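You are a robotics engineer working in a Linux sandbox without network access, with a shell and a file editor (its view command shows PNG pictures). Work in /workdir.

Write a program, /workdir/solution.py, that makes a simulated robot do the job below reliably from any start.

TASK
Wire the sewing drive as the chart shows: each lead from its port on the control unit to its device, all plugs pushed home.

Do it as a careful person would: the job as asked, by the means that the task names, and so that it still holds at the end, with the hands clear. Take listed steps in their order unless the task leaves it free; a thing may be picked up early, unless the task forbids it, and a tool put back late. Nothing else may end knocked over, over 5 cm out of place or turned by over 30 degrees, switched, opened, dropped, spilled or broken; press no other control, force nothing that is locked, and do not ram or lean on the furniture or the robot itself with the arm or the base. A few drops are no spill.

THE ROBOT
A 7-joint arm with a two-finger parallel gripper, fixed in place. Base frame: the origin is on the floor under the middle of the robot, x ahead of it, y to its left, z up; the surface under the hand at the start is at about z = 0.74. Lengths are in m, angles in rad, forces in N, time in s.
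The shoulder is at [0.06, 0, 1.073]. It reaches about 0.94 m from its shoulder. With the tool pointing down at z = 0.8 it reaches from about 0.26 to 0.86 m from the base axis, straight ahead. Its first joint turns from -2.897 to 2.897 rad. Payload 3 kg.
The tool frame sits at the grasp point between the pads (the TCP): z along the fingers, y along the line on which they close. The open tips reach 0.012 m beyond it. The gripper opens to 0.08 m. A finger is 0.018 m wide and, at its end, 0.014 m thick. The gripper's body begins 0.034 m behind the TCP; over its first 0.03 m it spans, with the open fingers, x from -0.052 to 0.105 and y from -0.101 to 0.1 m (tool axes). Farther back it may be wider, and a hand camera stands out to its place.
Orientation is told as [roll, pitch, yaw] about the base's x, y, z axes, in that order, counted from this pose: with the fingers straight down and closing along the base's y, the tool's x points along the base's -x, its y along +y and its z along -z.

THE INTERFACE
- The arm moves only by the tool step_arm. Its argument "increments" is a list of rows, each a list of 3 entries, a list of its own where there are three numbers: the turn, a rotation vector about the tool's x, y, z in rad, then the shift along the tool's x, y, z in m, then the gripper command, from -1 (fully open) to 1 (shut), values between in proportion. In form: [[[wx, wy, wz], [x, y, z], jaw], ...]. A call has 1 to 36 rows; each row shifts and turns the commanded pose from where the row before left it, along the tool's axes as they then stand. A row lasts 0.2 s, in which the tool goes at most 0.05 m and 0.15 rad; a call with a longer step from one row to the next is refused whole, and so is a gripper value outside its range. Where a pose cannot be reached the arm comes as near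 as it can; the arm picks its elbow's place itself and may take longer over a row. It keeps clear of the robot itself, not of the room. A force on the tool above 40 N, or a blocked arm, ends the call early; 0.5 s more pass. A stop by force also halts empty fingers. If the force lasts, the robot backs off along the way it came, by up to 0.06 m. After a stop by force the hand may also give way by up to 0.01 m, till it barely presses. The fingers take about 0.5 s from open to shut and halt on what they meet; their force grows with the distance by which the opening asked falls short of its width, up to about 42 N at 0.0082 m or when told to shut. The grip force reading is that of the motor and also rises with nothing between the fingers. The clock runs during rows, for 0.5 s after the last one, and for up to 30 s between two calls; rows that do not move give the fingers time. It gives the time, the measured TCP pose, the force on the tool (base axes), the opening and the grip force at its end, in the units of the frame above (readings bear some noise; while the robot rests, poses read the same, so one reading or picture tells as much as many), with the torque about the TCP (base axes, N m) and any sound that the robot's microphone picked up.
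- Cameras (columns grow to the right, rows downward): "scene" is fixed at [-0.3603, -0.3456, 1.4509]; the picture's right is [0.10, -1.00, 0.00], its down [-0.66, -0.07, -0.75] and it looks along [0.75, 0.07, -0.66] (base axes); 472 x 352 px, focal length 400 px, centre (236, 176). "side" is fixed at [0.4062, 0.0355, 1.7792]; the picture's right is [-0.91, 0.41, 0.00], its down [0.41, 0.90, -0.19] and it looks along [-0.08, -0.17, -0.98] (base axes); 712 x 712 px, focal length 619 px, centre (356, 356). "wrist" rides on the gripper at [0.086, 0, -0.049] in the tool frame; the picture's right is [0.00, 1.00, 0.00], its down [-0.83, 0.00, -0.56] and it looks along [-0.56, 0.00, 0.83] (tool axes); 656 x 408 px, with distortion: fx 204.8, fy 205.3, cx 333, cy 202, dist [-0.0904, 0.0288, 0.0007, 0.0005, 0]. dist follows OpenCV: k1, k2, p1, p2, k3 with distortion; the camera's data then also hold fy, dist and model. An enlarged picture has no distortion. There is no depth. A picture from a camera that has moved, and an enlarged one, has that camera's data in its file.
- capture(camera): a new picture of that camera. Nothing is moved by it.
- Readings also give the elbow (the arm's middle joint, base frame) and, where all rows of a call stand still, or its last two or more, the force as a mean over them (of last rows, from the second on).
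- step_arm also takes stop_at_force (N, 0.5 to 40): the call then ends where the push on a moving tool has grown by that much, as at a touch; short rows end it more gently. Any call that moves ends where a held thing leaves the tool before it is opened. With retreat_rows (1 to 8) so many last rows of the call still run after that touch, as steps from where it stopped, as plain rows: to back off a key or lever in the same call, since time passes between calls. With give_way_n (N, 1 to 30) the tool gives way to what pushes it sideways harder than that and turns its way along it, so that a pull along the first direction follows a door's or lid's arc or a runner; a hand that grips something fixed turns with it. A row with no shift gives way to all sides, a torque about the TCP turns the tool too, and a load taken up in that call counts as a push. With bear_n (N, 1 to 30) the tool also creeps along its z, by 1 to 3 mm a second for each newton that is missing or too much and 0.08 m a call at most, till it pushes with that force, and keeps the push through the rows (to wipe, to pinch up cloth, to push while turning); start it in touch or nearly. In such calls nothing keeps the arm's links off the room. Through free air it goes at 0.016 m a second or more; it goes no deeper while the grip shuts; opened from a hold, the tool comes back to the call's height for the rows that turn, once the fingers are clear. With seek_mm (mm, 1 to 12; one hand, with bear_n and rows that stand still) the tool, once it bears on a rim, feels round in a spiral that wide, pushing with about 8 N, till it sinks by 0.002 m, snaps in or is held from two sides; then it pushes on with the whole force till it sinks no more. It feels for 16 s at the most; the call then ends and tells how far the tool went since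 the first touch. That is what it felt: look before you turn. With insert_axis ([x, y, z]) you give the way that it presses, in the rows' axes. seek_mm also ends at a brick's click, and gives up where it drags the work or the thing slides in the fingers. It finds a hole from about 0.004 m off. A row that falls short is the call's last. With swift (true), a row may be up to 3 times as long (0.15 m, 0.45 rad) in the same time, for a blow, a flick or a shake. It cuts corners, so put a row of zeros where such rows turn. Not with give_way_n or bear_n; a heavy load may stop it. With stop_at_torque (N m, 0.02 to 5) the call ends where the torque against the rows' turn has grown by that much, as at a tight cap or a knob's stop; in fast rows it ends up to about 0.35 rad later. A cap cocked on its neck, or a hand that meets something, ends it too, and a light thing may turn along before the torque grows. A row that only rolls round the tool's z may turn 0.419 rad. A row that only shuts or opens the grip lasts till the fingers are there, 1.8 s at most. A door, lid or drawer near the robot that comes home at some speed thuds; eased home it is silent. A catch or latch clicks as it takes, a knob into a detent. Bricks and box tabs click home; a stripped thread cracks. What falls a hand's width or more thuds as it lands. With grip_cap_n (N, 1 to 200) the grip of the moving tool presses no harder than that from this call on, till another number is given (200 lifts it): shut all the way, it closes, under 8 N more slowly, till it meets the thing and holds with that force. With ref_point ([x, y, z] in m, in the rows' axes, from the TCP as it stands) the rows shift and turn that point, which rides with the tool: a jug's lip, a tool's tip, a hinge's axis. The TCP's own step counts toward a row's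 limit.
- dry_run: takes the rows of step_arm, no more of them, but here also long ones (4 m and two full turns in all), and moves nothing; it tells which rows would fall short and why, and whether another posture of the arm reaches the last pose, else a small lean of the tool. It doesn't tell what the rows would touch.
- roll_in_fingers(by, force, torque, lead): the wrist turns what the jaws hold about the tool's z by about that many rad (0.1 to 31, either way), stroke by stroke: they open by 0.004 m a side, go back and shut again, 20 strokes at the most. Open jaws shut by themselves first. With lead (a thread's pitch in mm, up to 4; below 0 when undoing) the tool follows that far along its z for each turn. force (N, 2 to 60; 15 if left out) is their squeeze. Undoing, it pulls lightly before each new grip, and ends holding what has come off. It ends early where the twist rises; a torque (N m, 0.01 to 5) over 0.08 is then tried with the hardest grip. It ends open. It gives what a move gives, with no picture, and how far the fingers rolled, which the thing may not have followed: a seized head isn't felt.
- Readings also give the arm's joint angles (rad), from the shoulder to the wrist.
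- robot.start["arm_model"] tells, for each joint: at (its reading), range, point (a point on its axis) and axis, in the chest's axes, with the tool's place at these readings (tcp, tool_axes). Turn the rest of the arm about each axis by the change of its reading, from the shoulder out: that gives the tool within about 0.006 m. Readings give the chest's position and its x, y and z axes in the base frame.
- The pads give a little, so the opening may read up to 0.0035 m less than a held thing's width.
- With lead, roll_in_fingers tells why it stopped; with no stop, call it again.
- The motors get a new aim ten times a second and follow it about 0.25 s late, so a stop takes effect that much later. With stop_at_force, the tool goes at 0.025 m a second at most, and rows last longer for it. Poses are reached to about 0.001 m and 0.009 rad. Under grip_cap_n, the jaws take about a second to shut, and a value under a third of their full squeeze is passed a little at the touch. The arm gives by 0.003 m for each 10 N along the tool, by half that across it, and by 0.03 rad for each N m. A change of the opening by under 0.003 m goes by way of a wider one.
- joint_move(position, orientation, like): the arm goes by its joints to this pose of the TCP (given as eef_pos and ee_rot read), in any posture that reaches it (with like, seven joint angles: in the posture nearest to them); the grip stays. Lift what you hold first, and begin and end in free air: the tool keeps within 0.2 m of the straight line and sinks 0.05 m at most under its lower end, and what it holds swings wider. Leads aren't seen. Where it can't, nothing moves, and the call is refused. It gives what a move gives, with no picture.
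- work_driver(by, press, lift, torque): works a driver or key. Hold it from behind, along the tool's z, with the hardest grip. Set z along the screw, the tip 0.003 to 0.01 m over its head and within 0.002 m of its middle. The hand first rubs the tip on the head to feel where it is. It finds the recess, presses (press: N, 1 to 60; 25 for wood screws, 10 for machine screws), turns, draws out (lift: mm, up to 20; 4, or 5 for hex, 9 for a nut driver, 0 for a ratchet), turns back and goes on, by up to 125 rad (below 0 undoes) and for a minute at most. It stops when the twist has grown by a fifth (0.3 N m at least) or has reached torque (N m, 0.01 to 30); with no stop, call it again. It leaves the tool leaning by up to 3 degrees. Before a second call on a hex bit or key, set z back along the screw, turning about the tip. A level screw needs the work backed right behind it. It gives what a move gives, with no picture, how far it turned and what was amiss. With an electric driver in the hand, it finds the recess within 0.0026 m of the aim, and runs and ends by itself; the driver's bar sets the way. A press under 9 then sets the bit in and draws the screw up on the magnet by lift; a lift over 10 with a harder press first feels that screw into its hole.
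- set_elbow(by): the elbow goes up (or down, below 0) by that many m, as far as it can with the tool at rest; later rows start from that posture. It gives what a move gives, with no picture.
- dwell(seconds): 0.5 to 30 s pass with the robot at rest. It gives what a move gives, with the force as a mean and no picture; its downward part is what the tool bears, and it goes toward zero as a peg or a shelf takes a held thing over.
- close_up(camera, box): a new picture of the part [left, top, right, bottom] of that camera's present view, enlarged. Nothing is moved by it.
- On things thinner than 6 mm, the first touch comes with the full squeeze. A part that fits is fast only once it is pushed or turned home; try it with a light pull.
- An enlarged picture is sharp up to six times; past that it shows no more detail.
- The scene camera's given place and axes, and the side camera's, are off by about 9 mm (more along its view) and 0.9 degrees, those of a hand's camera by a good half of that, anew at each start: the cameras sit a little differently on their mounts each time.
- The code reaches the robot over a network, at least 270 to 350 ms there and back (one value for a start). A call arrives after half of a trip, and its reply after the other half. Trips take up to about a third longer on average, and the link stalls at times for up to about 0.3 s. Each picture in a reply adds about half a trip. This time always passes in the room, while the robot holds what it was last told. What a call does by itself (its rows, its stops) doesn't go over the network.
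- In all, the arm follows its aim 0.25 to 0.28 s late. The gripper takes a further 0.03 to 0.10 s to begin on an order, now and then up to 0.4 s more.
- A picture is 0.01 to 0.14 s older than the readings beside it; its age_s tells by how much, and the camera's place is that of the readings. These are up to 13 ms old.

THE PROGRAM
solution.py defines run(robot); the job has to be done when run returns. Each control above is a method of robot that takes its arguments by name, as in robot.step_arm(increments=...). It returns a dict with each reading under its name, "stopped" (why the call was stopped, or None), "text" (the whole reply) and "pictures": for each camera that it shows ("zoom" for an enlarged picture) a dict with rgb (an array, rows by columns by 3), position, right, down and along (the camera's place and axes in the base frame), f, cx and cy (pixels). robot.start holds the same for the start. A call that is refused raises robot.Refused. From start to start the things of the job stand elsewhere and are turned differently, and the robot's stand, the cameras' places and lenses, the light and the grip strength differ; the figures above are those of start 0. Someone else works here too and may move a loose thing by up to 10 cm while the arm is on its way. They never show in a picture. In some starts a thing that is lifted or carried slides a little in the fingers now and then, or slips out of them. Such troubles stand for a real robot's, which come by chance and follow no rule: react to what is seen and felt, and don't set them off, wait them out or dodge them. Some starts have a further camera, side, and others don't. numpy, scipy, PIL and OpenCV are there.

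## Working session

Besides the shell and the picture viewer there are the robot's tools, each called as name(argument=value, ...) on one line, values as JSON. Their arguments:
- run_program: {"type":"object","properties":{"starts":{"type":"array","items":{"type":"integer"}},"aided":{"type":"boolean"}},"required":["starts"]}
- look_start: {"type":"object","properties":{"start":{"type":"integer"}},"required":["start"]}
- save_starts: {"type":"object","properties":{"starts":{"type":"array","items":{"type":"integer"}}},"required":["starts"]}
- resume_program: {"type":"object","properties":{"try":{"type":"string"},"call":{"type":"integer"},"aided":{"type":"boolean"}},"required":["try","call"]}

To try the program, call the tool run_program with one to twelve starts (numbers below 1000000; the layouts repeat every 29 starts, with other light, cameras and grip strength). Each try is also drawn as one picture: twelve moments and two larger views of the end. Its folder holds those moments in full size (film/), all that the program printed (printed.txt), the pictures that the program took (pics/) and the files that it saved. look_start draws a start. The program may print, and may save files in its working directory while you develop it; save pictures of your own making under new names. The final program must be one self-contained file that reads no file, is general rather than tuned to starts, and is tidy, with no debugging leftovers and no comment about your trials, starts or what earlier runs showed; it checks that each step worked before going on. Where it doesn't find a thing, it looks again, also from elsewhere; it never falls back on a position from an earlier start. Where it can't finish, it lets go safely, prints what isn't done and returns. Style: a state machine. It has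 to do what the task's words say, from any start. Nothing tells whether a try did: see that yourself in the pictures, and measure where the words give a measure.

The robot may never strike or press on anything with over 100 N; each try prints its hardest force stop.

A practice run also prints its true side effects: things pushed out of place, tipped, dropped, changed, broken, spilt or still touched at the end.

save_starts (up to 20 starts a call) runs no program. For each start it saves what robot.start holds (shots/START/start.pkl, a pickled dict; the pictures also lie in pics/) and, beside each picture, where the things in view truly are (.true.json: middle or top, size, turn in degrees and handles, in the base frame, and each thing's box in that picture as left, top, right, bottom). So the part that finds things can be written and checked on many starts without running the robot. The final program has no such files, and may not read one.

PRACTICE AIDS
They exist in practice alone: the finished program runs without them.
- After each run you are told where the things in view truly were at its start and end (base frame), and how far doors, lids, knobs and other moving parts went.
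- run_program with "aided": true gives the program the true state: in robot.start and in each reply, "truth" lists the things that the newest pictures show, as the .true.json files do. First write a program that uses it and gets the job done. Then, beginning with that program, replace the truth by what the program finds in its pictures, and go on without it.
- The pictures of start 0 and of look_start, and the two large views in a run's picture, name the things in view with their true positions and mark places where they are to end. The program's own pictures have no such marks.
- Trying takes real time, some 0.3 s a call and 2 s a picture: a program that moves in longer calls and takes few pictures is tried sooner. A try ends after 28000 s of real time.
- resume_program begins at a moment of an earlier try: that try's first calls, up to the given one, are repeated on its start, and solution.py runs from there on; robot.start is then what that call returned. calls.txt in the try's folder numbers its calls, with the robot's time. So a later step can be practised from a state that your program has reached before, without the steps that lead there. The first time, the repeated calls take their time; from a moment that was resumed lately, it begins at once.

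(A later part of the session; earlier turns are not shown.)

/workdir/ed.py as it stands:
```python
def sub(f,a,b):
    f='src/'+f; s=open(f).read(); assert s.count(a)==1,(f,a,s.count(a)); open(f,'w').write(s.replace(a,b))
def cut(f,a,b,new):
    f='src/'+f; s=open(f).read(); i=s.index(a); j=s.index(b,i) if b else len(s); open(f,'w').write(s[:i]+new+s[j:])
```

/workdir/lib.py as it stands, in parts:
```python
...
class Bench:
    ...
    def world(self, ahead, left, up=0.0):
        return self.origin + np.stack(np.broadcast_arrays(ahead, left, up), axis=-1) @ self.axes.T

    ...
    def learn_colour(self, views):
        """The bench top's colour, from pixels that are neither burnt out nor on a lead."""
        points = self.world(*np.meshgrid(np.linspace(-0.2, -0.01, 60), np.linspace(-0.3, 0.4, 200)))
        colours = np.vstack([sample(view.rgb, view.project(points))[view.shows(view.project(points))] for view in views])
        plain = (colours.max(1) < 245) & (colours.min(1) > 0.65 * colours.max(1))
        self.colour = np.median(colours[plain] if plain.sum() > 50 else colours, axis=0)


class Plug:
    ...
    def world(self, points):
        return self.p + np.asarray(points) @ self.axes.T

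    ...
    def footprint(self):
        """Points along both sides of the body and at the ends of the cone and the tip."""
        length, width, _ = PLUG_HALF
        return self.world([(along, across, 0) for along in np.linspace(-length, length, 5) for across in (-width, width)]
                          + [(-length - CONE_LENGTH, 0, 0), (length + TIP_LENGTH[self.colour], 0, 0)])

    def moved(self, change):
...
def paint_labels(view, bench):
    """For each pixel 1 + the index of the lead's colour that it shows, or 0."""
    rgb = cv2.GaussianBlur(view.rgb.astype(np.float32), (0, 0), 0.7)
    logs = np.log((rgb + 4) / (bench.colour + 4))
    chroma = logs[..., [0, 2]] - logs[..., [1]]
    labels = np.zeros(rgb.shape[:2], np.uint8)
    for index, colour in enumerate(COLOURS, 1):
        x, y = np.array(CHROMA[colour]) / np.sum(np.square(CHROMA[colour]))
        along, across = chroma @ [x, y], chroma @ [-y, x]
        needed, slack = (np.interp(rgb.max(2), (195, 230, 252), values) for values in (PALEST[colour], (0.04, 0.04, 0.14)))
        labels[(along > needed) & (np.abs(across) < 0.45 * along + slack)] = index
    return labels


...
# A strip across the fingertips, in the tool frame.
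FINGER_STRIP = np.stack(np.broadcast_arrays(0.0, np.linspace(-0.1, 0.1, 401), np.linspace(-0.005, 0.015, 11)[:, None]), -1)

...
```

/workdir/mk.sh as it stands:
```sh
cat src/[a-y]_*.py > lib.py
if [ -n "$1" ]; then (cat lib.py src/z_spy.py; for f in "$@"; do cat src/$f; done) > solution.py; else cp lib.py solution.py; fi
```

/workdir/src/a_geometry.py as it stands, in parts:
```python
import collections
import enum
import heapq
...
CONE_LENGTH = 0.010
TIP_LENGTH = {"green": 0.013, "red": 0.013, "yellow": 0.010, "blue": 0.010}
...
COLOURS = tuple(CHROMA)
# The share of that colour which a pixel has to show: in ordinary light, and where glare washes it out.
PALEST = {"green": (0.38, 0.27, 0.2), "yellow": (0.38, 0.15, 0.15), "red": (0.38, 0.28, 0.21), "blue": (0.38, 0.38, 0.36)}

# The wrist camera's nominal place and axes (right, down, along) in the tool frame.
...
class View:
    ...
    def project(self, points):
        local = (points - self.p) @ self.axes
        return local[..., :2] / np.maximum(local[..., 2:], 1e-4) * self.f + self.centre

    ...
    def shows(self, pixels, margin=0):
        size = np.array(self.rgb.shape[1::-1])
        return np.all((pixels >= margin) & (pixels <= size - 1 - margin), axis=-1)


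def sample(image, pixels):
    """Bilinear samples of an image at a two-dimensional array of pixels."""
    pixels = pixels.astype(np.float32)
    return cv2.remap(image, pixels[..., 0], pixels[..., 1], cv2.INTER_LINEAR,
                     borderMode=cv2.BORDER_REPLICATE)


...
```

```bash
cd /workdir; sed -n 271,520p src/g_job.py; cat src/z_dev5.py src/z_spy.py src/z_fault.py
```

```text
    def pinch_cable(self):
        arm, bench, lead, handle = self.arm, self.bench, self.lead, self.handle
        p, axes = bench.world(*handle.place), tool_axes(bench.yaw + handle.yaw)
        self.missed.append(handle.place)
        arm.take_posture(*eased(p + 0.17 * UP, axes))
        arm.plan_opening(0.018)
        arm.go(*eased(p + 0.06 * UP, axes))
        view = arm.look([p + side * axes[:, 1] for side in (-0.03, 0.03)] + list(bench.world(*lead.line.T))
                        + [plug.p for plug in lead.plugs])
        p = find_cable(view, bench, lead, p, bench.yaw + handle.yaw)
        if p is None:
            raise Trouble("the %s lead is no longer where it was" % lead.colour)
        sag = 0.004 if overhang(handle)[1] else 0.0
        arm.go(*eased(p + 0.032 * UP, axes), step=0.015)
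        arm.lower(p + (PINCH_HEIGHT - sag) * UP, axes, 0.0006)
        arm.set_opening(0.0, grip_cap_n=15)
        if arm.halted:      # a fingertip has caught on the bench
            arm.go(arm.p + 0.001 * UP)
            arm.set_opening(0.0)
        if not 0.4 * CABLE_RADIUS < arm.width / 2 < 1.2 * CABLE_RADIUS:
            raise Trouble("the %s cable was missed" % lead.colour)
        self.missed.clear()
        return State.CARRY_LEAD if lead.anchor is None else State.SPREAD_LEAD

    def carry_lead(self):
        self.carries += 1
        self.arm.glide(lifting_path(self.bench, self.lead, self.handle), step=0.025)
        return self.lay_down()

    def spread_lead(self):
        self.arm.glide([eased(self.arm.p + 0.055 * UP, self.arm.axes)], step=0.015)
        return self.lay_down()

    def stretch_lead(self):
        self.arm.follow(self.path[:1], step=0.02, stop_at_force=10)
        self.path = self.path[1:]
        return self.lay_down()

    def lay_down(self):
        """A move ends if the cable slips out; the next survey tells how the lead has come to lie."""
        self.arm.travel(*self.path[0])
        self.arm.glide(self.path[:-1] or self.path, step=0.02)
        return State.RELEASE_LEAD

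    def release_lead(self):
        """Set the lead down and let go; if it has caught on the hand, do so again farther from the edge."""
        arm, bench, poses = self.arm, self.bench, self.path[-1:]
        self.awkward.discard(self.lead.colour)
        for _ in range(3):
            arm.attempt(poses, step=0.005, stop_at_force=4)
            arm.release(0.14)
            self.held = None
            if not hangs_on_hand(arm.look(arm.p + FINGER_STRIP @ arm.axes.T), bench, self.lead.colour):
                return State.SURVEY
            arm.plan_opening(0.012)
            poses = [eased(bench.world(-0.15, bench.local(arm.p)[1], height), tool_axes(bearing(-arm.axes[:, 0])))
                     for height in (0.16, 0.03)]
        raise Trouble("the %s lead has caught on the hand" % self.lead.colour)

    # ------------------------------------------------------------ plugging in

    def grasp_plug(self):
        arm, bench, crowd = self.arm, self.bench, self.crowd(self.lead, self.plug)
        grip = choose_grip(bench, self.plug, crowd)
        self.awkward.add(self.plug.colour)
        arm.take_posture(*eased(grip.p + 0.15 * UP, grip.axes))
        arm.plan_opening(grip.opening)
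        arm.go(*eased(grip.p + 0.045 * UP, grip.axes))
        plug, met = fit_plug(arm.look(self.plug.box(0.012)), bench, self.plug, LYING, 0.004)
        grip = choose_grip(bench, plug, crowd)
        if met < 0.5 or grip is None:
            raise Trouble("the %s plug is no longer where it was" % plug.colour)
        self.shut_on(plug, grip)
        if self.target is None:
            return State.STRETCH_LEAD
        if arm.width < 0.0155:
            raise Trouble("the %s plug lies on its side" % plug.colour)
        self.awkward.discard(plug.colour)
        behind = arm.p - 0.025 * heading(bearing(-arm.axes[:, 0])) + 0.004 * UP
        if in_reach(behind, arm.axes) and hand_is_clear(bench, behind, arm.axes):
            arm.go(*eased(behind, arm.axes), step=0.015)      # draws the tip out from under any cable
        return State.ALIGN_PLUG

    def shut_on(self, plug, grip):
        arm = self.arm
        arm.plan_opening(grip.opening)
        arm.go(grip.p + 0.016 * UP, grip.axes, step=0.015)
        arm.lower(grip.p, grip.axes, 0.0015)
        arm.set_opening(0.0, grip_cap_n=200)
        if not 0.014 < arm.width < 0.018:
            raise Trouble("the %s plug was missed" % plug.colour)
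        self.held = Plug(plug.colour, (plug.p - arm.p) @ arm.axes * [1, 0, 1], tool_axes(0.0, GRIP_PITCH).T)

    def plug_at(self, name, gap):
        """A socket's plug with its body this far before the plate."""
        colour = next(colour for colour, ends in CHART.items() if name in ends)
        return Plug(colour, self.sockets[name].p - (PLUG_HALF[0] + gap) * self.bench.axes[:, 0], self.bench.axes)

    def tool_at(self, gap):
        """The tool pose that holds the plug in line with its socket at this gap."""
        plug = self.plug_at(self.target, gap)
        axes = plug.axes @ self.held.axes.T
        return plug.p - axes @ self.held.p, axes

    def held_plug(self):
        return Plug(self.held.colour, self.arm.p + self.arm.axes @ self.held.p, self.arm.axes @ self.held.axes)

    def gap(self):
        return (self.plug_at(self.target, 0.0).p - self.held_plug().p) @ self.bench.axes[:, 0]

    def look_at_held(self):
        """See how the plug sits in the fingers."""
        arm = self.arm

        def in_sight(points):
            x, y, _ = ((points - arm.p) @ arm.axes).T
            return (np.abs(y) < 0.0065) | (x > 0.010)

        view = arm.look(self.held_plug().box(0.008))
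        for reach in (0.003, 0.008):
            plug, met = fit_plug(view, self.bench, self.held_plug(), HELD, reach, in_sight)
            if met > 0.6:
                self.held = Plug(plug.colour, (plug.p - arm.p) @ arm.axes, arm.axes.T @ plug.axes)
                return plug
        raise Trouble("the plug is not seen clearly in the fingers")

    def align_plug(self):
        """Carry the plug before its socket and correct by sight till its tip is in line."""
        arm, tip = self.arm, TIP_LENGTH[self.held.colour]
        p, axes = self.tool_at(0.06)
        raised = arm.p * [1, 1, 0] + (p[2] + 0.022) * UP
        arm.follow([eased(raised, arm.axes), (p + 0.022 * UP, axes), self.tool_at(tip + 0.012)], step=0.02)
        for _ in range(5):
            plug = self.look_at_held()
            error = (plug.world([PLUG_HALF[0] + tip, 0, 0]) - self.sockets[self.target].p) @ self.bench.axes
            if error[0] > -0.005 and norm(error[1:]) < 0.0004:
                break
            if not hand_is_clear(self.bench, *self.tool_at(0.0), margin=0.0):
                raise Trouble("the plug has slid too far in the fingers")
            arm.go(*self.tool_at(tip + 0.003), step=0.005)
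        return State.ENTER_SOCKET

    def enter_socket(self):
        """Push gently till the tip is in; if it meets the rim, feel for the hole."""
        arm, tip = self.arm, TIP_LENGTH[self.held.colour]
        self.unchecked = True
        arm.attempt([self.tool_at(tip - 0.005)], step=0.001, stop_at_force=8)
        if self.gap() > tip - 0.003:
            arm.feel(self.bench.axes[:, 0])
        if self.gap() > tip - 0.003:
            raise Trouble("the %s plug does not enter %s" % (self.held.colour, self.target))
        return State.PUSH_HOME

    def push_home(self):
        arm = self.arm
        arm.attempt([(arm.p + (self.gap() + 0.004) * self.bench.axes[:, 0], arm.axes)], step=0.002, stop_at_force=20)
        arm.set_opening(0.026)
        self.held = None
        arm.go(arm.p + 0.04 * UP, step=0.02)
        return State.CHECK_PLUG

    def look_at_socket(self, name):
        """The plug that sticks in a socket, or None, and whether it is home."""
        home = self.plug_at(name, 0.0)
        view = self.arm.look(home.box(0.015))
        for gap in (0.0, 0.006):
            plug, met = fit_plug(view, self.bench, self.plug_at(name, gap), SEATED, 0.004)
            out, *aside = (home.p - plug.p) @ home.axes
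            if met > 0.5 and norm(aside) < 0.002:
                return plug, out < 0.001
        return None, False

    def hover_over(self, name):
        self.arm.raise_elbow()
        self.arm.go(self.sockets[name].p + 0.09 * UP - 0.025 * self.bench.axes[:, 0], tool_axes(self.bench.yaw))

    def stand_back(self):
        self.arm.go(self.arm.p + 0.1 * UP - 0.04 * self.bench.axes[:, 0])

    def check_plug(self):
        self.unchecked = False
        self.plug, home = self.look_at_socket(self.target)
        if not home:
            self.hover_over(self.target)
            self.plug, home = self.look_at_socket(self.target)
        if self.plug is None:
            raise Trouble("no plug is seen in %s" % self.target)
        if not home:
            return State.REGRIP_PLUG
        self.seated[self.target], self.spreads = self.plug, 0
        self.stand_back()
        return State.SURVEY

    def regrip_plug(self):
        """Take hold of a plug that sticks in its socket but is not home."""
        self.troubles += 1
        self.unchecked = True
        p = self.plug.world([-0.005, 0, GRIP_HEIGHT - PLUG_HALF[2]])
        grip = Grip(p, tool_axes(self.bench.yaw, GRIP_PITCH), 0.026)
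        self.arm.plan_opening(grip.opening)
        self.arm.go(p + 0.035 * UP, grip.axes)
        self.shut_on(self.plug, grip)
        return State.PUSH_HOME

    def inspect(self):
        """Look at every socket once more."""
        self.arm.plan_opening(0.08)
        for self.target in ROW:
            self.hover_over(self.target)
            if not self.look_at_socket(self.target)[1]:
                del self.seated[self.target]
                return State.CHECK_PLUG
        self.stand_back()
        return State.DONE

    # ------------------------------------------------------------ when a step has failed

    def let_go(self):
        """Set down whatever is in the fingers, away from the sockets, and raise the hand."""
        arm, bench = self.arm, self.bench
        if bench is not None:
            ahead, left, up = bench.local(arm.p)
            if arm.jaw > 0.99 and arm.width > CABLE_RADIUS and up > GRIP_HEIGHT + 0.005:
                ahead = min(ahead, -0.08) if self.held else BEND_LINE
                if arm.attempt([(bench.world(ahead, left, up), arm.axes)], step=0.005, stop_at_force=20):
                    arm.attempt([eased(bench.world(ahead, left, 0.022), tool_axes(bearing(-arm.axes[:, 0])))],
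                                step=0.005, stop_at_force=8)
        self.held = None
        arm.release(max(0.04, NOMINAL_TABLE_Z + 0.18 - arm.p[2]))

    def recover(self):
        self.let_go()
        if self.unchecked:
            return State.CHECK_PLUG
        return State.FIND_PORTS if self.bench is None else State.SURVEY

    def finish(self):
        self.let_go()
        for colour in COLOURS:
            for name in self.open_sockets(colour):
                print("Not done: the %s lead is not plugged into %s." % (colour, name))


def run(robot):
    Job(robot).run()
import traceback
_fit=fit_plug; _plan=plan_carries
JOB=None
def fit_plug(view,bench,guess,spread,reach,usable=None):
    p,met=_fit(view,bench,guess,spread,reach,usable)
    if not isinstance(view,Overhead):
        log('    fit',guess.colour,'met %.2f'%met,'at',(bench.local(p.p)*1e3).round(1),'d',((p.p-guess.p)@guess.axes*1e3).round(1),'rot',turn_vector(bench.axes.T@p.axes).round(3))
        T=[t for t in (JOB.robot.truth or []) if t['name']==guess.colour+' plug']
        if T:
            t=min(T,key=lambda t:norm(np.array(t['centre'])-p.p)); log('      truth',(bench.local(np.array(t['centre']))*1e3).round(1),t['tilt'])
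    return p,met
_hang=hangs_on_hand
def hangs_on_hand(*a):
    r=_hang(*a)
    if r: log('HANGS')
    return r
def plan_carries(leads,ready,movable,taken,care):
    r=_plan(leads,ready,movable,taken,care)
    log('    plan ready',[l.colour for l in ready],'stuck',[l.colour for l in leads if l not in movable],r and [(l.colour,s) for l,s in r]); return r
class Dev(Job):
    def step(s,state):
        log('STATE',state.name,s.robot.n)
        try: r=getattr(s,state.name.lower())()
        except (Trouble,s.robot.Refused) as e:
            log('TROUBLE',state.name,e); (state is State.CHOOSE and s.troubles>5) or print('T',s.robot.n,state.name,e); s.troubles+=1; r=State.RECOVER
        b=s.bench
        if r is State.CHOOSE:
            pickle.dump(dict(cal=s.arm.correction, colour=b.colour, sockets={n:(k.p,k.yaw) for n,k in s.sockets.items()}), open('log.pkl','wb'))
            for c,L in s.leads.items():
                if s.open_sockets(c): log('    lead',c,[(*(b.local(p.p)[:2]*1e3).round().astype(int).tolist(),round(np.degrees(wrap(p.yaw-b.yaw)))) for p in L.plugs],'bend',len(L.line) and (L.line[np.argmin(np.abs(L.offsets))]*1e3).round().tolist(),'len',len(L.line)*2,{k:v for k,v in L.hidden.items() if k!=c})
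        if r is State.PINCH_CABLE: log('    carry',s.lead.colour,b.local(s.path[-1][0]).round(3),'handle',s.handle.place.round(3),round(np.degrees(s.handle.yaw)),'s',round(s.handle.offset,3))
        if r is State.GRASP_PLUG: log('    take',s.plug.colour,s.target,(b.local(s.plug.p)*1e3).round())
        if r in (State.PUSH_HOME,): log('    gap',round(s.gap()*1e3,1))
        return r
def run(robot):
    global JOB
    JOB=Dev(Spy(robot)); log('shoulder?')
    try: JOB.run()
    except Exception: log(traceback.format_exc()); raise
    log('END',len(JOB.seated),'troubles',JOB.troubles,'calls',JOB.robot.n); print('END',len(JOB.seated),JOB.troubles,JOB.robot.n)

import pickle, time
LOG = open('log.txt', 'w')
def log(*a):
    print(*a, file=LOG); LOG.flush()
class Spy:
    def __init__(s, robot):
        s._r = robot; s.start = robot.start
        if 'wrist' not in s.start.get('pictures',{}):
            r=robot.dwell(seconds=0.5); s.start=dict(r); s.start['pictures']=robot.capture(camera='wrist')['pictures']
        pass; s.Refused = robot.Refused; s.n = 0; s.truth=None
    def __getattr__(s, name):
        fn = getattr(s._r, name)
        def call(**kw):
            try: r = fn(**kw)
            except s.Refused as e:
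                log('   REFUSED', name, e); raise
            s.n += 1
            if 'truth' in r and r.get('pictures'): s.truth = r['truth']
            if 'eef_pos' in r:
                extra = [l for l in r['text'].split('\n') if l.split(':')[0] not in ('time','eef_pos','ee_rot','force','ft_torque','width','grasp_force','joint angles','elbow',"joints allow a turn about the tool's z of",'chest position','chest axes')]
                log('   #%d %s t=%s p=%s q=%s F=%s w=%s %s' % (s.n, name, r['time'], r['eef_pos'], np.round(r['joint angles'],2).tolist(), r['force'], r['width'], extra or ''))
            elif 'pictures' in r:
                for c, p in r['pictures'].items():
                    pickle.dump((s.n, c, {k: v for k, v in p.items() if k != 'rgb'}, cv2.imencode('.png', np.asarray(p['rgb'])[..., ::-1])[1], r.get('truth')), PICS); PICS.flush()
                log('   #%d %s %s' % (s.n, name, kw.get('camera')))
            return r
        return call
PICS = open('pics.pkl', 'wb')
import random
_get=Spy.__getattr__
RNG=None; LEFT=3
def _getattr(s,name):
    call=_get(s,name)
    if name!='step_arm': return call
    def faulty(**kw):
        global RNG,LEFT
        if RNG is None: RNG=random.Random(int(np.asarray(s.start['pictures']['wrist']['rgb']).sum())+SEED)
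        rows=kw['increments']; a=JOB.arm
        if LEFT and len(kw)==1 and rows[0][2]>0.99 and a.width>0.002 and len(rows)>4 and RNG.random()<(P_CABLE if a.width<0.01 else P_PLUG):
            k=RNG.randrange(len(rows)//4,len(rows)); LEFT-=1; z=[0,0,0]
            log('FAULT',s.n,'cable' if a.width<0.01 else 'plug')
            r=call(increments=rows[:min(k,32)]+[[z,z,0.25]]*2)
            log('    dropped at',JOB.bench.local(np.array(r['eef_pos'])).round(3))
            r=dict(call(increments=[[z,z,1.0]]*2)); r['stopped']='slip'; return r
        return call(**kw)
    return faulty
Spy.__getattr__=_getattr
SEED=0; P_CABLE=0.07; P_PLUG=0.07
```

```bash
cd /workdir; cat /tmp/story.sh; cat lg.sh; cat /tmp/sum.sh; sh /tmp/story.sh 032_start213 400 | cut -c1-170 | tail -150
```

```text
grep 'BADLAY\|FORCED\|FAULT\|dropped\|carry \|take \|TROUBLE\|  lead \|HANGS\|STATE CHOOSE' runs/$1/log.txt | python3 -c "
import sys,re
last={};n=0
for l in sys.stdin:
    w=l.split()
    if w[0]=='STATE': n=w[2]; continue
    if w[0]=='lead':
        v=[int(x) for x in re.findall(r'-?\d+',l.split('bend')[0])]
        o=last.get(w[1]); 
        if o is not None and len(o)==len(v) and all(abs(a-b)<6 for a,b in zip(o,v)): continue
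        last[w[1]]=v
    print((n if w[0] in ('carry','take') else ''),l.rstrip()[:130])
" | uniq | head -${2:-90}
# lg.sh run from to : log between calls
awk -v a=$2 -v b=$3 '{ if (match($0,/^   #[0-9]+/)) { n=substr($0,5,RLENGTH-4)+0 } if (n>=a && n<=b) print }' runs/$1/log.txt | sed 's/step_arm //' | cut -c1-${4:-230}
for d in $(ls -d runs/$1_* | sort -t t -k3 -n); do echo "$(basename $d) clicks $(grep -c 'snap\|click' $d/log.txt) carries $(grep -c 'STATE CARRY' $d/log.txt) spreads $(grep -c 'STATE SPREAD' $d/log.txt) feel $(grep -c 'first touch\|spiral' $d/log.txt) leant $(grep -c leant $d/log.txt) refused $(grep -c REFUSED $d/log.txt) $(grep END $d/log.txt)"; grep TROUBLE $d/log.txt; done
     lead green [(-48, -4, -7), (-66, -137, -7)] bend [-193.0, -54.0] len 286 {}
     lead yellow [(-148, 305, -4), (-158, 175, -3)] bend [-289.0, 249.0] len 280 {}
     lead red [(-117, -199, -14), (-148, -325, -13)] bend [-263.0, -230.0] len 288 {}
     lead blue [(-48, 58, 3), (-41, -73, -2)] bend [-178.0, -17.0] len 288 {'green': 4}
20     carry green [-0.195  0.284  0.025] handle [-0.18  -0.099] 126 s -0.048
     lead green [(-69, 416, 11), (-85, 269, 25)] bend [-204.0, 334.0] len 286 {}
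40     carry green [-0.215  0.4    0.025] handle [-0.204  0.334] 83 s 0.0
     lead green [(-75, 439, -12), (-81, 366, 32)] bend [-214.0, 394.0] len 284 {}
59     carry blue [-0.203 -0.139  0.025] handle [-0.169 -0.051] 121 s -0.037
     lead blue [(-77, -33, -4), (-95, -135, 35)] bend [-214.0, -97.0] len 284 {}
79     carry red [-0.214  0.088  0.025] handle [-0.261 -0.222] 67 s 0.008
     lead red [(-81, 112, -15), (-68, 44, 9)] bend [-216.0, 76.0] len 288 {}
100     carry blue [-0.191 -0.295  0.025] handle [-0.202 -0.146] 130 s -0.053
     lead blue [(-67, -163, 10), (-92, -282, 43)] bend [-203.0, -243.0] len 284 {}
120     carry yellow [-0.215 -0.106  0.025] handle [-0.29   0.247] 82 s -0.001
     lead yellow [(-77, -56, -8), (-76, -147, 10)] bend [-219.0, -102.0] len 286 {}
142     carry green [-0.215  0.255  0.025] handle [-0.214  0.394] 90 s -0.0
     lead green [(-72, 291, -13), (-80, 218, 26)] bend [-215.0, 254.0] len 284 {}
161     carry yellow [-0.197 -0.145  0.025] handle [-0.2   -0.142] 139 s -0.045
     lead yellow [(-64, -34, 1), (-89, -150, 26)] bend [-210.0, -96.0] len 284 {}
180     take red motor [-81. 112.   8.]
     lead red [(-66, 46, -4)] bend [-164.0, 149.0] len 356 {}
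209     take red C [-66.  46.   8.]
234     carry yellow [-0.178 -0.053  0.025] handle [-0.168 -0.045] 28 s 0.068
     lead yellow [(-87, -10, 20), (-94, -186, 11)] bend [-214.0, -113.0] len 288 {}
254     carry yellow [-0.199 -0.143  0.025] handle [-0.207 -0.154] 114 s -0.042
     lead yellow [(-58, -66, -14), (-95, -152, 30)] bend [-207.0, -94.0] len 288 {}
273     take yellow lamp [-58. -66.   8.]
     lead yellow [(-97, -153, 43)] bend [-164.0, -188.0] len 204 {}
     lead blue [(-64, -169, 15), (-92, -282, 43)] bend [-205.0, -249.0] len 284 {'yellow': 12}
298     carry yellow [-0.203 -0.129  0.025] handle [-0.196 -0.162] 104 s 0.044
     lead yellow [(-100, -168, 21)] bend [-166.0, -127.0] len 204 {}
 TROUBLE CHOOSE the free yellow plug cannot be taken
     lead blue [(-64, -171, 16), (-91, -285, 49)] bend [-204.0, -249.0] len 290 {'yellow': 8}
329     carry yellow [-0.199 -0.117  0.025] handle [-0.207 -0.154] 115 s 0.052
     lead yellow [(-113, -172, 10)] bend [-169.0, -177.0] len 182 {'blue': 15}
     lead blue [(-65, -171, 14), (-92, -282, 42)] bend [-205.0, -249.0] len 284 {'yellow': 19}
349     take yellow B [-113. -172.    8.]
 TROUBLE GRASP_PLUG the yellow plug was missed
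     lead blue [(-65, -179, 4), (-92, -282, 43)] bend [-205.0, -247.0] len 286 {'yellow': 19}
363     carry yellow [-0.198 -0.078  0.025] handle [-0.192 -0.166] -43 s 0.1
 HANGS
     lead yellow [(-111, -82, 42)] bend [-141.0, -114.0] len 210 {}
389     take yellow B [-111.  -82.    8.]
 TROUBLE GRASP_PLUG the yellow plug is no longer where it was
398     carry yellow [-0.209 -0.126  0.025] handle [-0.183 -0.135] 132 s 0.052
 TROUBLE PINCH_CABLE the yellow lead is no longer where it was
407     carry yellow [-0.199 -0.117  0.025] handle [-0.183 -0.135] 133 s 0.052
 TROUBLE PINCH_CABLE the yellow lead is no longer where it was
416     carry yellow [-0.185 -0.151  0.025] handle [-0.158 -0.093] 177 s 0.014
     lead yellow [(-154, -145, 94)] bend [-153.0, -193.0] len 210 {}
435     take yellow B [-154. -145.    8.]
 TROUBLE GRASP_PLUG something lies under the fingers
     lead yellow [(-159, -152, -85), (-160, -141, 96)] bend [-168.0, -176.0] len 218 {}
446     carry yellow [-0.207 -0.131  0.025] handle [-0.205 -0.197] -87 s 0.046
     lead yellow [(-138, -144, 40)] bend [-157.0, -162.0] len 230 {}
     lead blue [(-73, -183, 1), (-92, -282, 42)] bend [-210.0, -252.0] len 284 {}
465     take yellow B [-138. -144.    8.]
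491     take blue lift [ -92. -282.    8.]
     lead blue [(-73, -177, -31)] bend [-164.0, -244.0] len 364 {}
519     take blue D [ -73. -177.    8.]
545     take green treadle [-72. 292.   8.]
     lead green [(-80, 213, 46)] bend [-170.0, 261.0] len 356 {}
572     take green A [-80. 213.   8.]
```

```bash
cd /workdir; sh lg.sh 032_start206 270 281 200; echo ......; sh lg.sh 032_start211 334 346 200; echo .....; grep -n -B6 -A12 'STATE REGRIP' runs/032_start211/log.txt | cut -c1-220
```

```text
   #270 close_up wrist
    fit blue met 0.93 at [ -16.3 -264.8   36.1] d [-0.3  0.2  0.1] rot [-0.001  0.025 -0.004]
      truth [ -16.8 -265.    36.5] 89
   #271 t=577.2 p=[0.5668, 0.1212, 0.9265] q=[0.33, 0.11, -0.1, 2.36, 0.09, 0.61, -0.62] F=[-0.4, -0.1, 0.2] w=0.0262 
STATE SURVEY 271
   #272 joint_move t=579.5 p=[0.3282, 0.3288, 1.0854] q=[0.91, -0.17, -0.04, 2.17, 0.02, 1.48, 0.09] F=[-0.7, -0.3, 0.1] w=0.0262 
   #273 close_up wrist
   #274 close_up wrist
    lead green [(-80, 295, -17), (-79, 214, 25)] bend [-215.0, 252.0] len 284 {}
    lead blue [(-53, -197, -41)] bend [-158.0, -236.0] len 368 {}
STATE CHOOSE 274
    take blue D [ -53. -197.    8.]
STATE GRASP_PLUG 274
   #275 joint_move t=585.7 p=[0.516, 0.1707, 0.9078] q=[0.45, 0.06, -0.09, 2.51, 0.04, 0.47, -0.19] F=[1.4, 0.6, -0.2] w=0.0262 
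   #276 t=587.5 p=[0.5149, 0.171, 0.8022] q=[0.42, 0.35, -0.04, 2.49, 0.13, 0.2, -0.26] F=[0.0, -0.3, 0.4] w=0.0378 
   #277 close_up wrist
    fit blue met 0.92 at [ -52.8 -196.4    7.8] d [-0.6  0.3 -0.1] rot [ 0.002 -0.    -0.618]
      truth [ -53.6 -197.1    7.5] 90
   #278 t=590.2 p=[0.5159, 0.1696, 0.7727] q=[0.41, 0.44, -0.03, 2.47, 0.15, 0.14, -0.24] F=[0.0, -0.2, 1.9] w=0.0341 
   #279 t=592.6 p=[0.5155, 0.1692, 0.7628] q=[0.4, 0.47, -0.02, 2.46, 0.16, 0.12, -0.24] F=[0.6, 0.1, -0.1] w=0.034 ["stopped in row 6: the force on the tool changed by as much as was asked; the comma
TROUBLE GRASP_PLUG something lies under the fingers
STATE RECOVER 279
   #280 t=593.9 p=[0.5156, 0.1692, 0.7629] q=[0.4, 0.47, -0.02, 2.46, 0.16, 0.12, -0.24] F=[0.1, -0.3, 0.2] w=0.034 ['mean force: [0.12, -0.27, 0.59]']
   #281 t=595.8 p=[0.5158, 0.1697, 0.7928] q=[0.46, 0.38, -0.09, 2.43, 0.11, 0.33, -0.19] F=[0.5, -0.3, 0.5] w=0.0341 
......
   #334 close_up wrist
    fit green met 0.93 at [-16.2 275.   35.7] d [-0.4  0.1 -0.3] rot [-0.006  0.027 -0.003]
      truth [-15.4 275.1  35.8] 90
   #335 t=663.3 p=[0.4687, -0.152, 0.9246] q=[-0.22, -0.11, -0.13, 2.66, -0.12, 0.51, 0.54] F=[0.4, 0.1, 0.2] w=0.0267 
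STATE SURVEY 335
   #336 joint_move t=665.5 p=[0.2924, -0.293, 1.0853] q=[-1.0, -0.32, 0.11, 2.33, -0.0, 1.48, -0.12] F=[-0.7, -0.1, 0.3] w=0.0267 
   #337 close_up wrist
   #338 close_up wrist
    lead green [(-52, 204, 26)] bend [-165.0, 261.0] len 360 {}
STATE CHOOSE 338
    take green A [-52. 204.   8.]
STATE GRASP_PLUG 338
   #339 joint_move t=671.1 p=[0.4149, -0.1995, 0.9075] q=[-0.06, -0.16, -0.48, 2.76, -0.23, 0.44, 0.45] F=[1.0, 0.1, 0.3] w=0.0267 
   #340 t=672.9 p=[0.4155, -0.1997, 0.8021] q=[-0.16, 0.24, -0.26, 2.73, 0.31, 0.09, 0.05] F=[-0.3, -0.9, -0.1] w=0.0383 
   #341 close_up wrist
    fit green met 0.92 at [-54.2 204.8   7.6] d [-1.6  1.4 -0.4] rot [-0.004  0.     0.419]
      truth [-53.5 205.7   7.8] 90
   #342 t=675.3 p=[0.4144, -0.198, 0.7776] q=[-0.31, 0.32, -0.11, 2.71, 0.35, 0.0, -0.09] F=[-2.3, 3.0, 14.3] w=0.0344 
   #343 t=676.7 p=[0.414, -0.1978, 0.7768] q=[-0.31, 0.32, -0.1, 2.71, 0.36, 0.0, -0.09] F=[-3.7, 1.3, 5.3] w=0.0347 ["stopped in row 3: the force on the tool changed by as much as was asked; the comm
TROUBLE GRASP_PLUG something lies under the fingers
STATE RECOVER 343
   #344 t=677.9 p=[0.4137, -0.1979, 0.7776] q=[-0.32, 0.32, -0.1, 2.72, 0.36, 0.0, -0.1] F=[-1.4, 1.5, 6.0] w=0.0345 ['mean force: [-1.85, 1.47, 6.55]']
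   #345 t=679.5 p=[0.4137, -0.1986, 0.8056] q=[-0.23, 0.22, -0.24, 2.69, 0.24, 0.26, -0.02] F=[-0.1, 0.4, -0.2] w=0.0344 
   #346 t=681.7 p=[0.4143, -0.1989, 0.9191] q=[-0.2, -0.16, -0.32, 2.69, -0.08, 0.61, 0.21] F=[-0.4, 0.0, -0.8] w=0.0795 
STATE SURVEY 346
.....
696-    fit red met 0.92 at [-17.4 175.4  34.6] d [-1.3  0.3 -1.4] rot [ 0.005 -0.018 -0.021]
697-      truth [-17.5 175.4  34.8] 92
698-   #399 step_arm t=770.0 p=[0.4168, -0.2405, 0.867] q=[-0.83, 0.06, 0.23, 2.63, -0.03, 0.45, 0.21] F=[0.5, 1.0, 0.6] w=0.0797 
699-   #400 close_up wrist
700-    fit red met 0.92 at [-17.4 175.3  34.7] d [-1.3  0.3 -1.3] rot [ 0.005 -0.018 -0.022]
701-      truth [-17.5 175.4  34.8] 92
702:STATE REGRIP_PLUG 400
703-   #401 step_arm t=772.5 p=[0.4194, -0.2423, 0.8193] q=[-0.84, 0.21, 0.2, 2.66, -0.29, 0.18, 0.42] F=[-0.2, 0.2, -0.6] w=0.0259 
704-   #402 step_arm t=774.1 p=[0.4199, -0.2428, 0.7995] q=[-0.77, 0.28, 0.11, 2.64, -0.36, 0.13, 0.48] F=[-0.1, 0.2, 0.4] w=0.0259 
705-   #403 step_arm t=776.1 p=[0.4189, -0.2421, 0.7887] q=[-0.74, 0.31, 0.07, 2.64, -0.39, 0.1, 0.5] F=[-0.3, 0.2, -0.4] w=0.0259 
706-   #404 step_arm t=777.3 p=[0.4197, -0.2422, 0.7853] q=[-0.77, 0.33, 0.1, 2.63, -0.38, 0.09, 0.48] F=[0.6, -0.4, 0.1] w=0.0259 
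707-   #405 step_arm t=778.2 p=[0.42, -0.2421, 0.7835] q=[-0.72, 0.33, 0.06, 2.63, -0.39, 0.09, 0.51] F=[0.2, -0.1, 0.7] w=0.0259 
708-   #406 step_arm t=779.6 p=[0.4195, -0.2431, 0.7837] q=[-0.72, 0.33, 0.06, 2.63, -0.39, 0.09, 0.51] F=[-1.2, 0.0, -0.7] w=0.0163 ['mean force: [0.11, 0.14, -0.01]']
709-    gap 1.3
710-STATE PUSH_HOME 406
711-   #407 step_arm t=781.1 p=[0.4208, -0.2441, 0.7837] q=[-0.73, 0.34, 0.06, 2.62, -0.39, 0.09, 0.5] F=[-6.6, 7.5, 4.7] w=0.0163 
712-   #408 step_arm t=783.2 p=[0.4209, -0.2442, 0.7838] q=[-0.73, 0.34, 0.06, 2.62, -0.39, 0.09, 0.5] F=[0.2, -0.5, -0.1] w=0.0265 ['mean force: [-0.01, -0.06, -0.19]']
713-   #409 step_arm t=785.0 p=[0.4229, -0.2462, 0.8229] q=[-0.82, 0.21, 0.18, 2.65, -0.28, 0.2, 0.41] F=[-0.2, 0.2, 0.5] w=0.0265 
714-STATE CHECK_PLUG 409
```

```bash
cd /workdir; sh /tmp/story.sh 032_start206 400 | cut -c1-150 | tail -32; echo; sh /tmp/story.sh 032_start211 400 | cut -c1-150 | tail -32
```

```text
     lead green [(-142, 62, 20), (-96, -61, 20)] bend [-247.0, -47.0] len 284 {}
     lead yellow [(-135, 190, 34), (-56, 85, 33)] bend [-208.0, 59.0] len 286 {'green': 3}
     lead red [(-78, -230, -38), (-157, -333, -38)] bend [-224.0, -199.0] len 294 {}
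     lead blue [(-130, 133, 13), (-97, 6, 16)] bend [-242.0, 37.0] len 286 {'yellow': 3, 'green': 3}
20     carry green [-0.205  0.298  0.025] handle [-0.228 -0.074] 145 s -0.034
     lead green [(-60, 408, 11), (-86, 293, 31)] bend [-205.0, 337.0] len 286 {}
39     carry yellow [-0.215 -0.105  0.025] handle [-0.208  0.058] 123 s 0.0
     lead yellow [(-74, -61, -11), (-74, -150, 7)] bend [-217.0, -101.0] len 286 {}
59     carry green [-0.215  0.256  0.025] handle [-0.205  0.337] 75 s 0.001
     lead green [(-80, 295, -17), (-79, 215, 25)] bend [-215.0, 252.0] len 284 {}
78     carry red [-0.215  0.4    0.025] handle [-0.224 -0.199] 47 s -0.0
     lead red [(-76, 439, -11), (-71, 364, 14)] bend [-214.0, 397.0] len 286 {}
100     carry blue [-0.194 -0.293  0.025] handle [-0.217 -0.006] 145 s -0.05
     lead blue [(-52, -202, -11), (-86, -309, 21)] bend [-197.0, -243.0] len 288 {}
121     carry red [-0.215  0.08   0.025] handle [-0.214  0.398] 91 s 0.0
     lead red [(-79, 119, -12), (-76, 46, 13)] bend [-217.0, 81.0] len 286 {}
142     take red motor [-79. 119.   8.]
     lead red [(-73, 47, -5)] bend [-165.0, 154.0] len 354 {}
167     take red C [-73.  47.   8.]
195     take yellow lamp [ -74. -150.    8.]
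     lead yellow [(-73, -60, -8)] bend [-169.0, -148.0] len 356 {}
224     take yellow B [-73. -60.   8.]
248     take blue lift [ -86. -309.    8.]
     lead blue [(-53, -197, -41)] bend [-158.0, -236.0] len 368 {}
274     take blue D [ -53. -197.    8.]
 TROUBLE GRASP_PLUG something lies under the fingers
285     carry blue [-0.191 -0.172  0.025] handle [-0.122 -0.156] -10 s 0.114
     lead blue [(-133, -114, 49)] bend [-169.0, -263.0] len 356 {'yellow': 2}
304     take blue D [-133. -114.    8.]
333     take green treadle [-80. 295.   8.]
     lead green [(-79, 212, 38)] bend [-170.0, 265.0] len 354 {}
354     take green A [-79. 212.   8.]

     lead red [(-50, -208, 5), (-40, -338, 5)] bend [-179.0, -283.0] len 288 {}
     lead blue [(-45, 21, -33), (-120, -90, -43)] bend [-191.0, 45.0] len 290 {'green': 12}
20     carry yellow [-0.215  0.4    0.025] handle [-0.244  0.33 ] 69 s 0.0
     lead yellow [(-73, 449, -7), (-70, 352, 8)] bend [-213.0, 397.0] len 284 {}
39     carry green [-0.153  0.31   0.025] handle [-0.138 -0.039] 0 s 0.094
     lead green [(-80, 320, -9), (-92, 177, -6)] bend [-216.0, 264.0] len 286 {}
59     carry green [-0.215  0.256  0.025] handle [-0.216  0.264] 81 s 0.001
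     lead green [(-84, 268, -33), (-69, 214, 12)] bend [-214.0, 251.0] len 288 {}
78     carry blue [-0.202 -0.069  0.025] handle [-0.166  0.07 ] 24 s 0.039
     lead blue [(-87, -48, -24), (-78, -176, 0)] bend [-212.0, -107.0] len 288 {}
99     carry red [-0.215  0.079  0.025] handle [-0.179 -0.283] 91 s -0.001
     lead red [(-77, 115, -13), (-77, 46, 14)] bend [-217.0, 82.0] len 286 {}
118     carry blue [-0.215 -0.25   0.025] handle [-0.211 -0.107] 90 s 0.0
     lead blue [(-82, -211, -26), (-75, -290, 11)] bend [-215.0, -249.0] len 288 {}
138     carry yellow [-0.215 -0.105  0.025] handle [-0.213  0.397] 92 s 0.0
     lead yellow [(-73, -63, -12), (-79, -157, 5)] bend [-218.0, -99.0] len 286 {}
159     take red motor [-77. 116.   8.]
     lead red [(-74, 48, -6)] bend [-166.0, 154.0] len 354 {}
180     take red C [-74.  48.   8.]
208     take yellow lamp [ -79. -157.    8.]
     lead yellow [(-72, -63, -9)] bend [-169.0, -149.0] len 356 {}
231     take yellow B [-72. -63.   8.]
254     take blue lift [ -75. -290.    8.]
     lead blue [(-81, -207, -46)] bend [-167.0, -257.0] len 362 {}
281     take blue D [ -81. -207.    8.]
309     take green treadle [-84. 268.   8.]
     lead green [(-52, 204, 26)] bend [-165.0, 261.0] len 360 {}
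338     take green A [-52. 204.   8.]
 TROUBLE GRASP_PLUG something lies under the fingers
349     carry green [-0.186  0.175  0.025] handle [-0.113  0.182] 12 s 0.124
     lead green [(-147, 128, -48)] bend [-171.0, 282.0] len 348 {}
368     take green A [-147.  128.    8.]
```

```bash
cd /workdir; ls start0/pics shots | head -60; python3 -m pyflakes lib.py; awk 'length>120 {print FILENAME": "FNR": "length}' src/[a-g]_*.py; ls v | head -40
```

```text
shots:
0
1
10
100
101
102
103
104
105
106
107
108
109
11
110
111
112
113
114
115
116
117
118
12
13
14
15
16
17
18
19
2
20
21
22
23
24
25
26
27
28
3
4
5
6
63
7
8
9

start0/pics:
000_scene.json
000_scene.png
000_side.json
000_side.png
000_wrist.json
000_wrist.png
src/a_geometry.py: 43: 122
src/d_plugs.py: 23: 121
src/d_plugs.py: 47: 121
src/d_plugs.py: 63: 123
src/e_leads.py: 193: 123
a.jpg
a.png
b.jpg
b.png
scene0.png
scene12.png
scene24.png
side0.png
side12.png
side18.png
side24.png
side6.png
python3.13: No module named pyflakes
```

View /workdir/start0/pics/000_side.png

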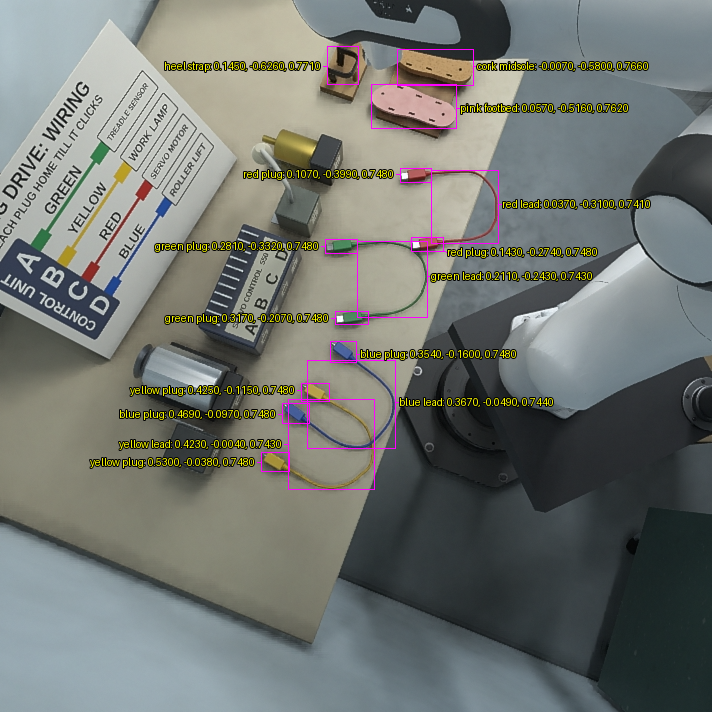

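```bash
cd /workdir; cat > /tmp/t1.py <<'EOF'
from ed import *
sub('a_geometry.py','import collections\nimport enum','''"""Wire the sewing drive: each lead from its port on the control unit to its device.

The wrist camera finds the sockets and the leads. The leads are laid out side by side in the order
of their devices; then each plug is taken, lined up by sight, pushed home and looked at again.
The class Job is the state machine; what stands before it sees, plans and moves.
"""
import collections
import enum''')
sub('a_geometry.py','''PALEST = {"green": (0.38, 0.27, 0.2), "yellow": (0.38, 0.15, 0.15), "red": (0.38, 0.28, 0.21), "blue": (0.38, 0.38, 0.36)}''',
'''PALEST = {"green": (0.38, 0.27, 0.2), "yellow": (0.38, 0.15, 0.15),
          "red": (0.38, 0.28, 0.21), "blue": (0.38, 0.38, 0.36)}''')
sub('d_plugs.py','''        colours = np.vstack([sample(view.rgb, view.project(points))[view.shows(view.project(points))] for view in views])
''','''        colours = np.vstack([sample(view.rgb, view.project(points))[view.shows(view.project(points))]
                             for view in views])
''')
sub('d_plugs.py','''        return self.world([(along, across, 0) for along in np.linspace(-length, length, 5) for across in (-width, width)]
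                          + [(-length - CONE_LENGTH, 0, 0), (length + TIP_LENGTH[self.colour], 0, 0)])
''','''        sides = list(itertools.product(np.linspace(-length, length, 5), (-width, width), (0,)))
        return self.world(sides + [(-length - CONE_LENGTH, 0, 0), (length + TIP_LENGTH[self.colour], 0, 0)])
''')
sub('d_plugs.py','''        needed, slack = (np.interp(rgb.max(2), (195, 230, 252), values) for values in (PALEST[colour], (0.04, 0.04, 0.14)))
''','''        needed = np.interp(rgb.max(2), GLARE, PALEST[colour])
        slack = np.interp(rgb.max(2), GLARE, (0.04, 0.04, 0.14))
''')
sub('a_geometry.py','''# The share of that colour which a pixel has to show: in ordinary light, and where glare washes it out.
''','''# The share of that colour which a pixel has to show, at brightnesses from ordinary light to glare.
GLARE = (195, 230, 252)
''')
sub('e_leads.py','''FINGER_STRIP = np.stack(np.broadcast_arrays(0.0, np.linspace(-0.1, 0.1, 401), np.linspace(-0.005, 0.015, 11)[:, None]), -1)''',
'''FINGER_STRIP = np.array([[(0.0, y, z) for y in np.linspace(-0.1, 0.1, 401)] for z in np.linspace(-0.005, 0.015, 11)])''')
EOF
PYTHONPATH=. python3 /tmp/t1.py; sh mk.sh; awk 'length>120 {print FILENAME": "FNR": "length}' solution.py
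cat > /tmp/unused.py <<'EOF'
import ast,re,collections
src=open('/workdir/lib.py').read(); t=ast.parse(src)
names=set()
for n in ast.walk(t):
    if isinstance(n,(ast.FunctionDef,ast.ClassDef)): names.add(n.name)
    if isinstance(n,(ast.Import,ast.ImportFrom)):
        for a in n.names: names.add(a.asname or a.name)
    if isinstance(n,ast.Name) and isinstance(n.ctx,ast.Store): names.add(n.id)
    if isinstance(n,ast.Attribute) and isinstance(n.ctx,ast.Store): names.add(n.attr)
for k in sorted(names):
    if len(re.findall(r'\b'+k+r'\b',src))<2 and not re.search(r'\b'+k.upper()+r'\b',src): print('unused',k)
for f in ast.walk(t):
    if isinstance(f,ast.FunctionDef):
        st={n.id for n in ast.walk(f) if isinstance(n,ast.Name) and isinstance(n.ctx,ast.Store)}|{a.arg for a in f.args.args}
        ld={n.id for n in ast.walk(f) if isinstance(n,ast.Name) and isinstance(n.ctx,ast.Load)}
        u=st-ld-{'_','self'}
        if u: print(f.name,u)
EOF
python3 /tmp/unused.py; python3 -c "import solution; print(solution.FINGER_STRIP.shape)"; wc solution.py
```

```text
(11, 401, 3)
 1507  8632 73516 solution.py
```

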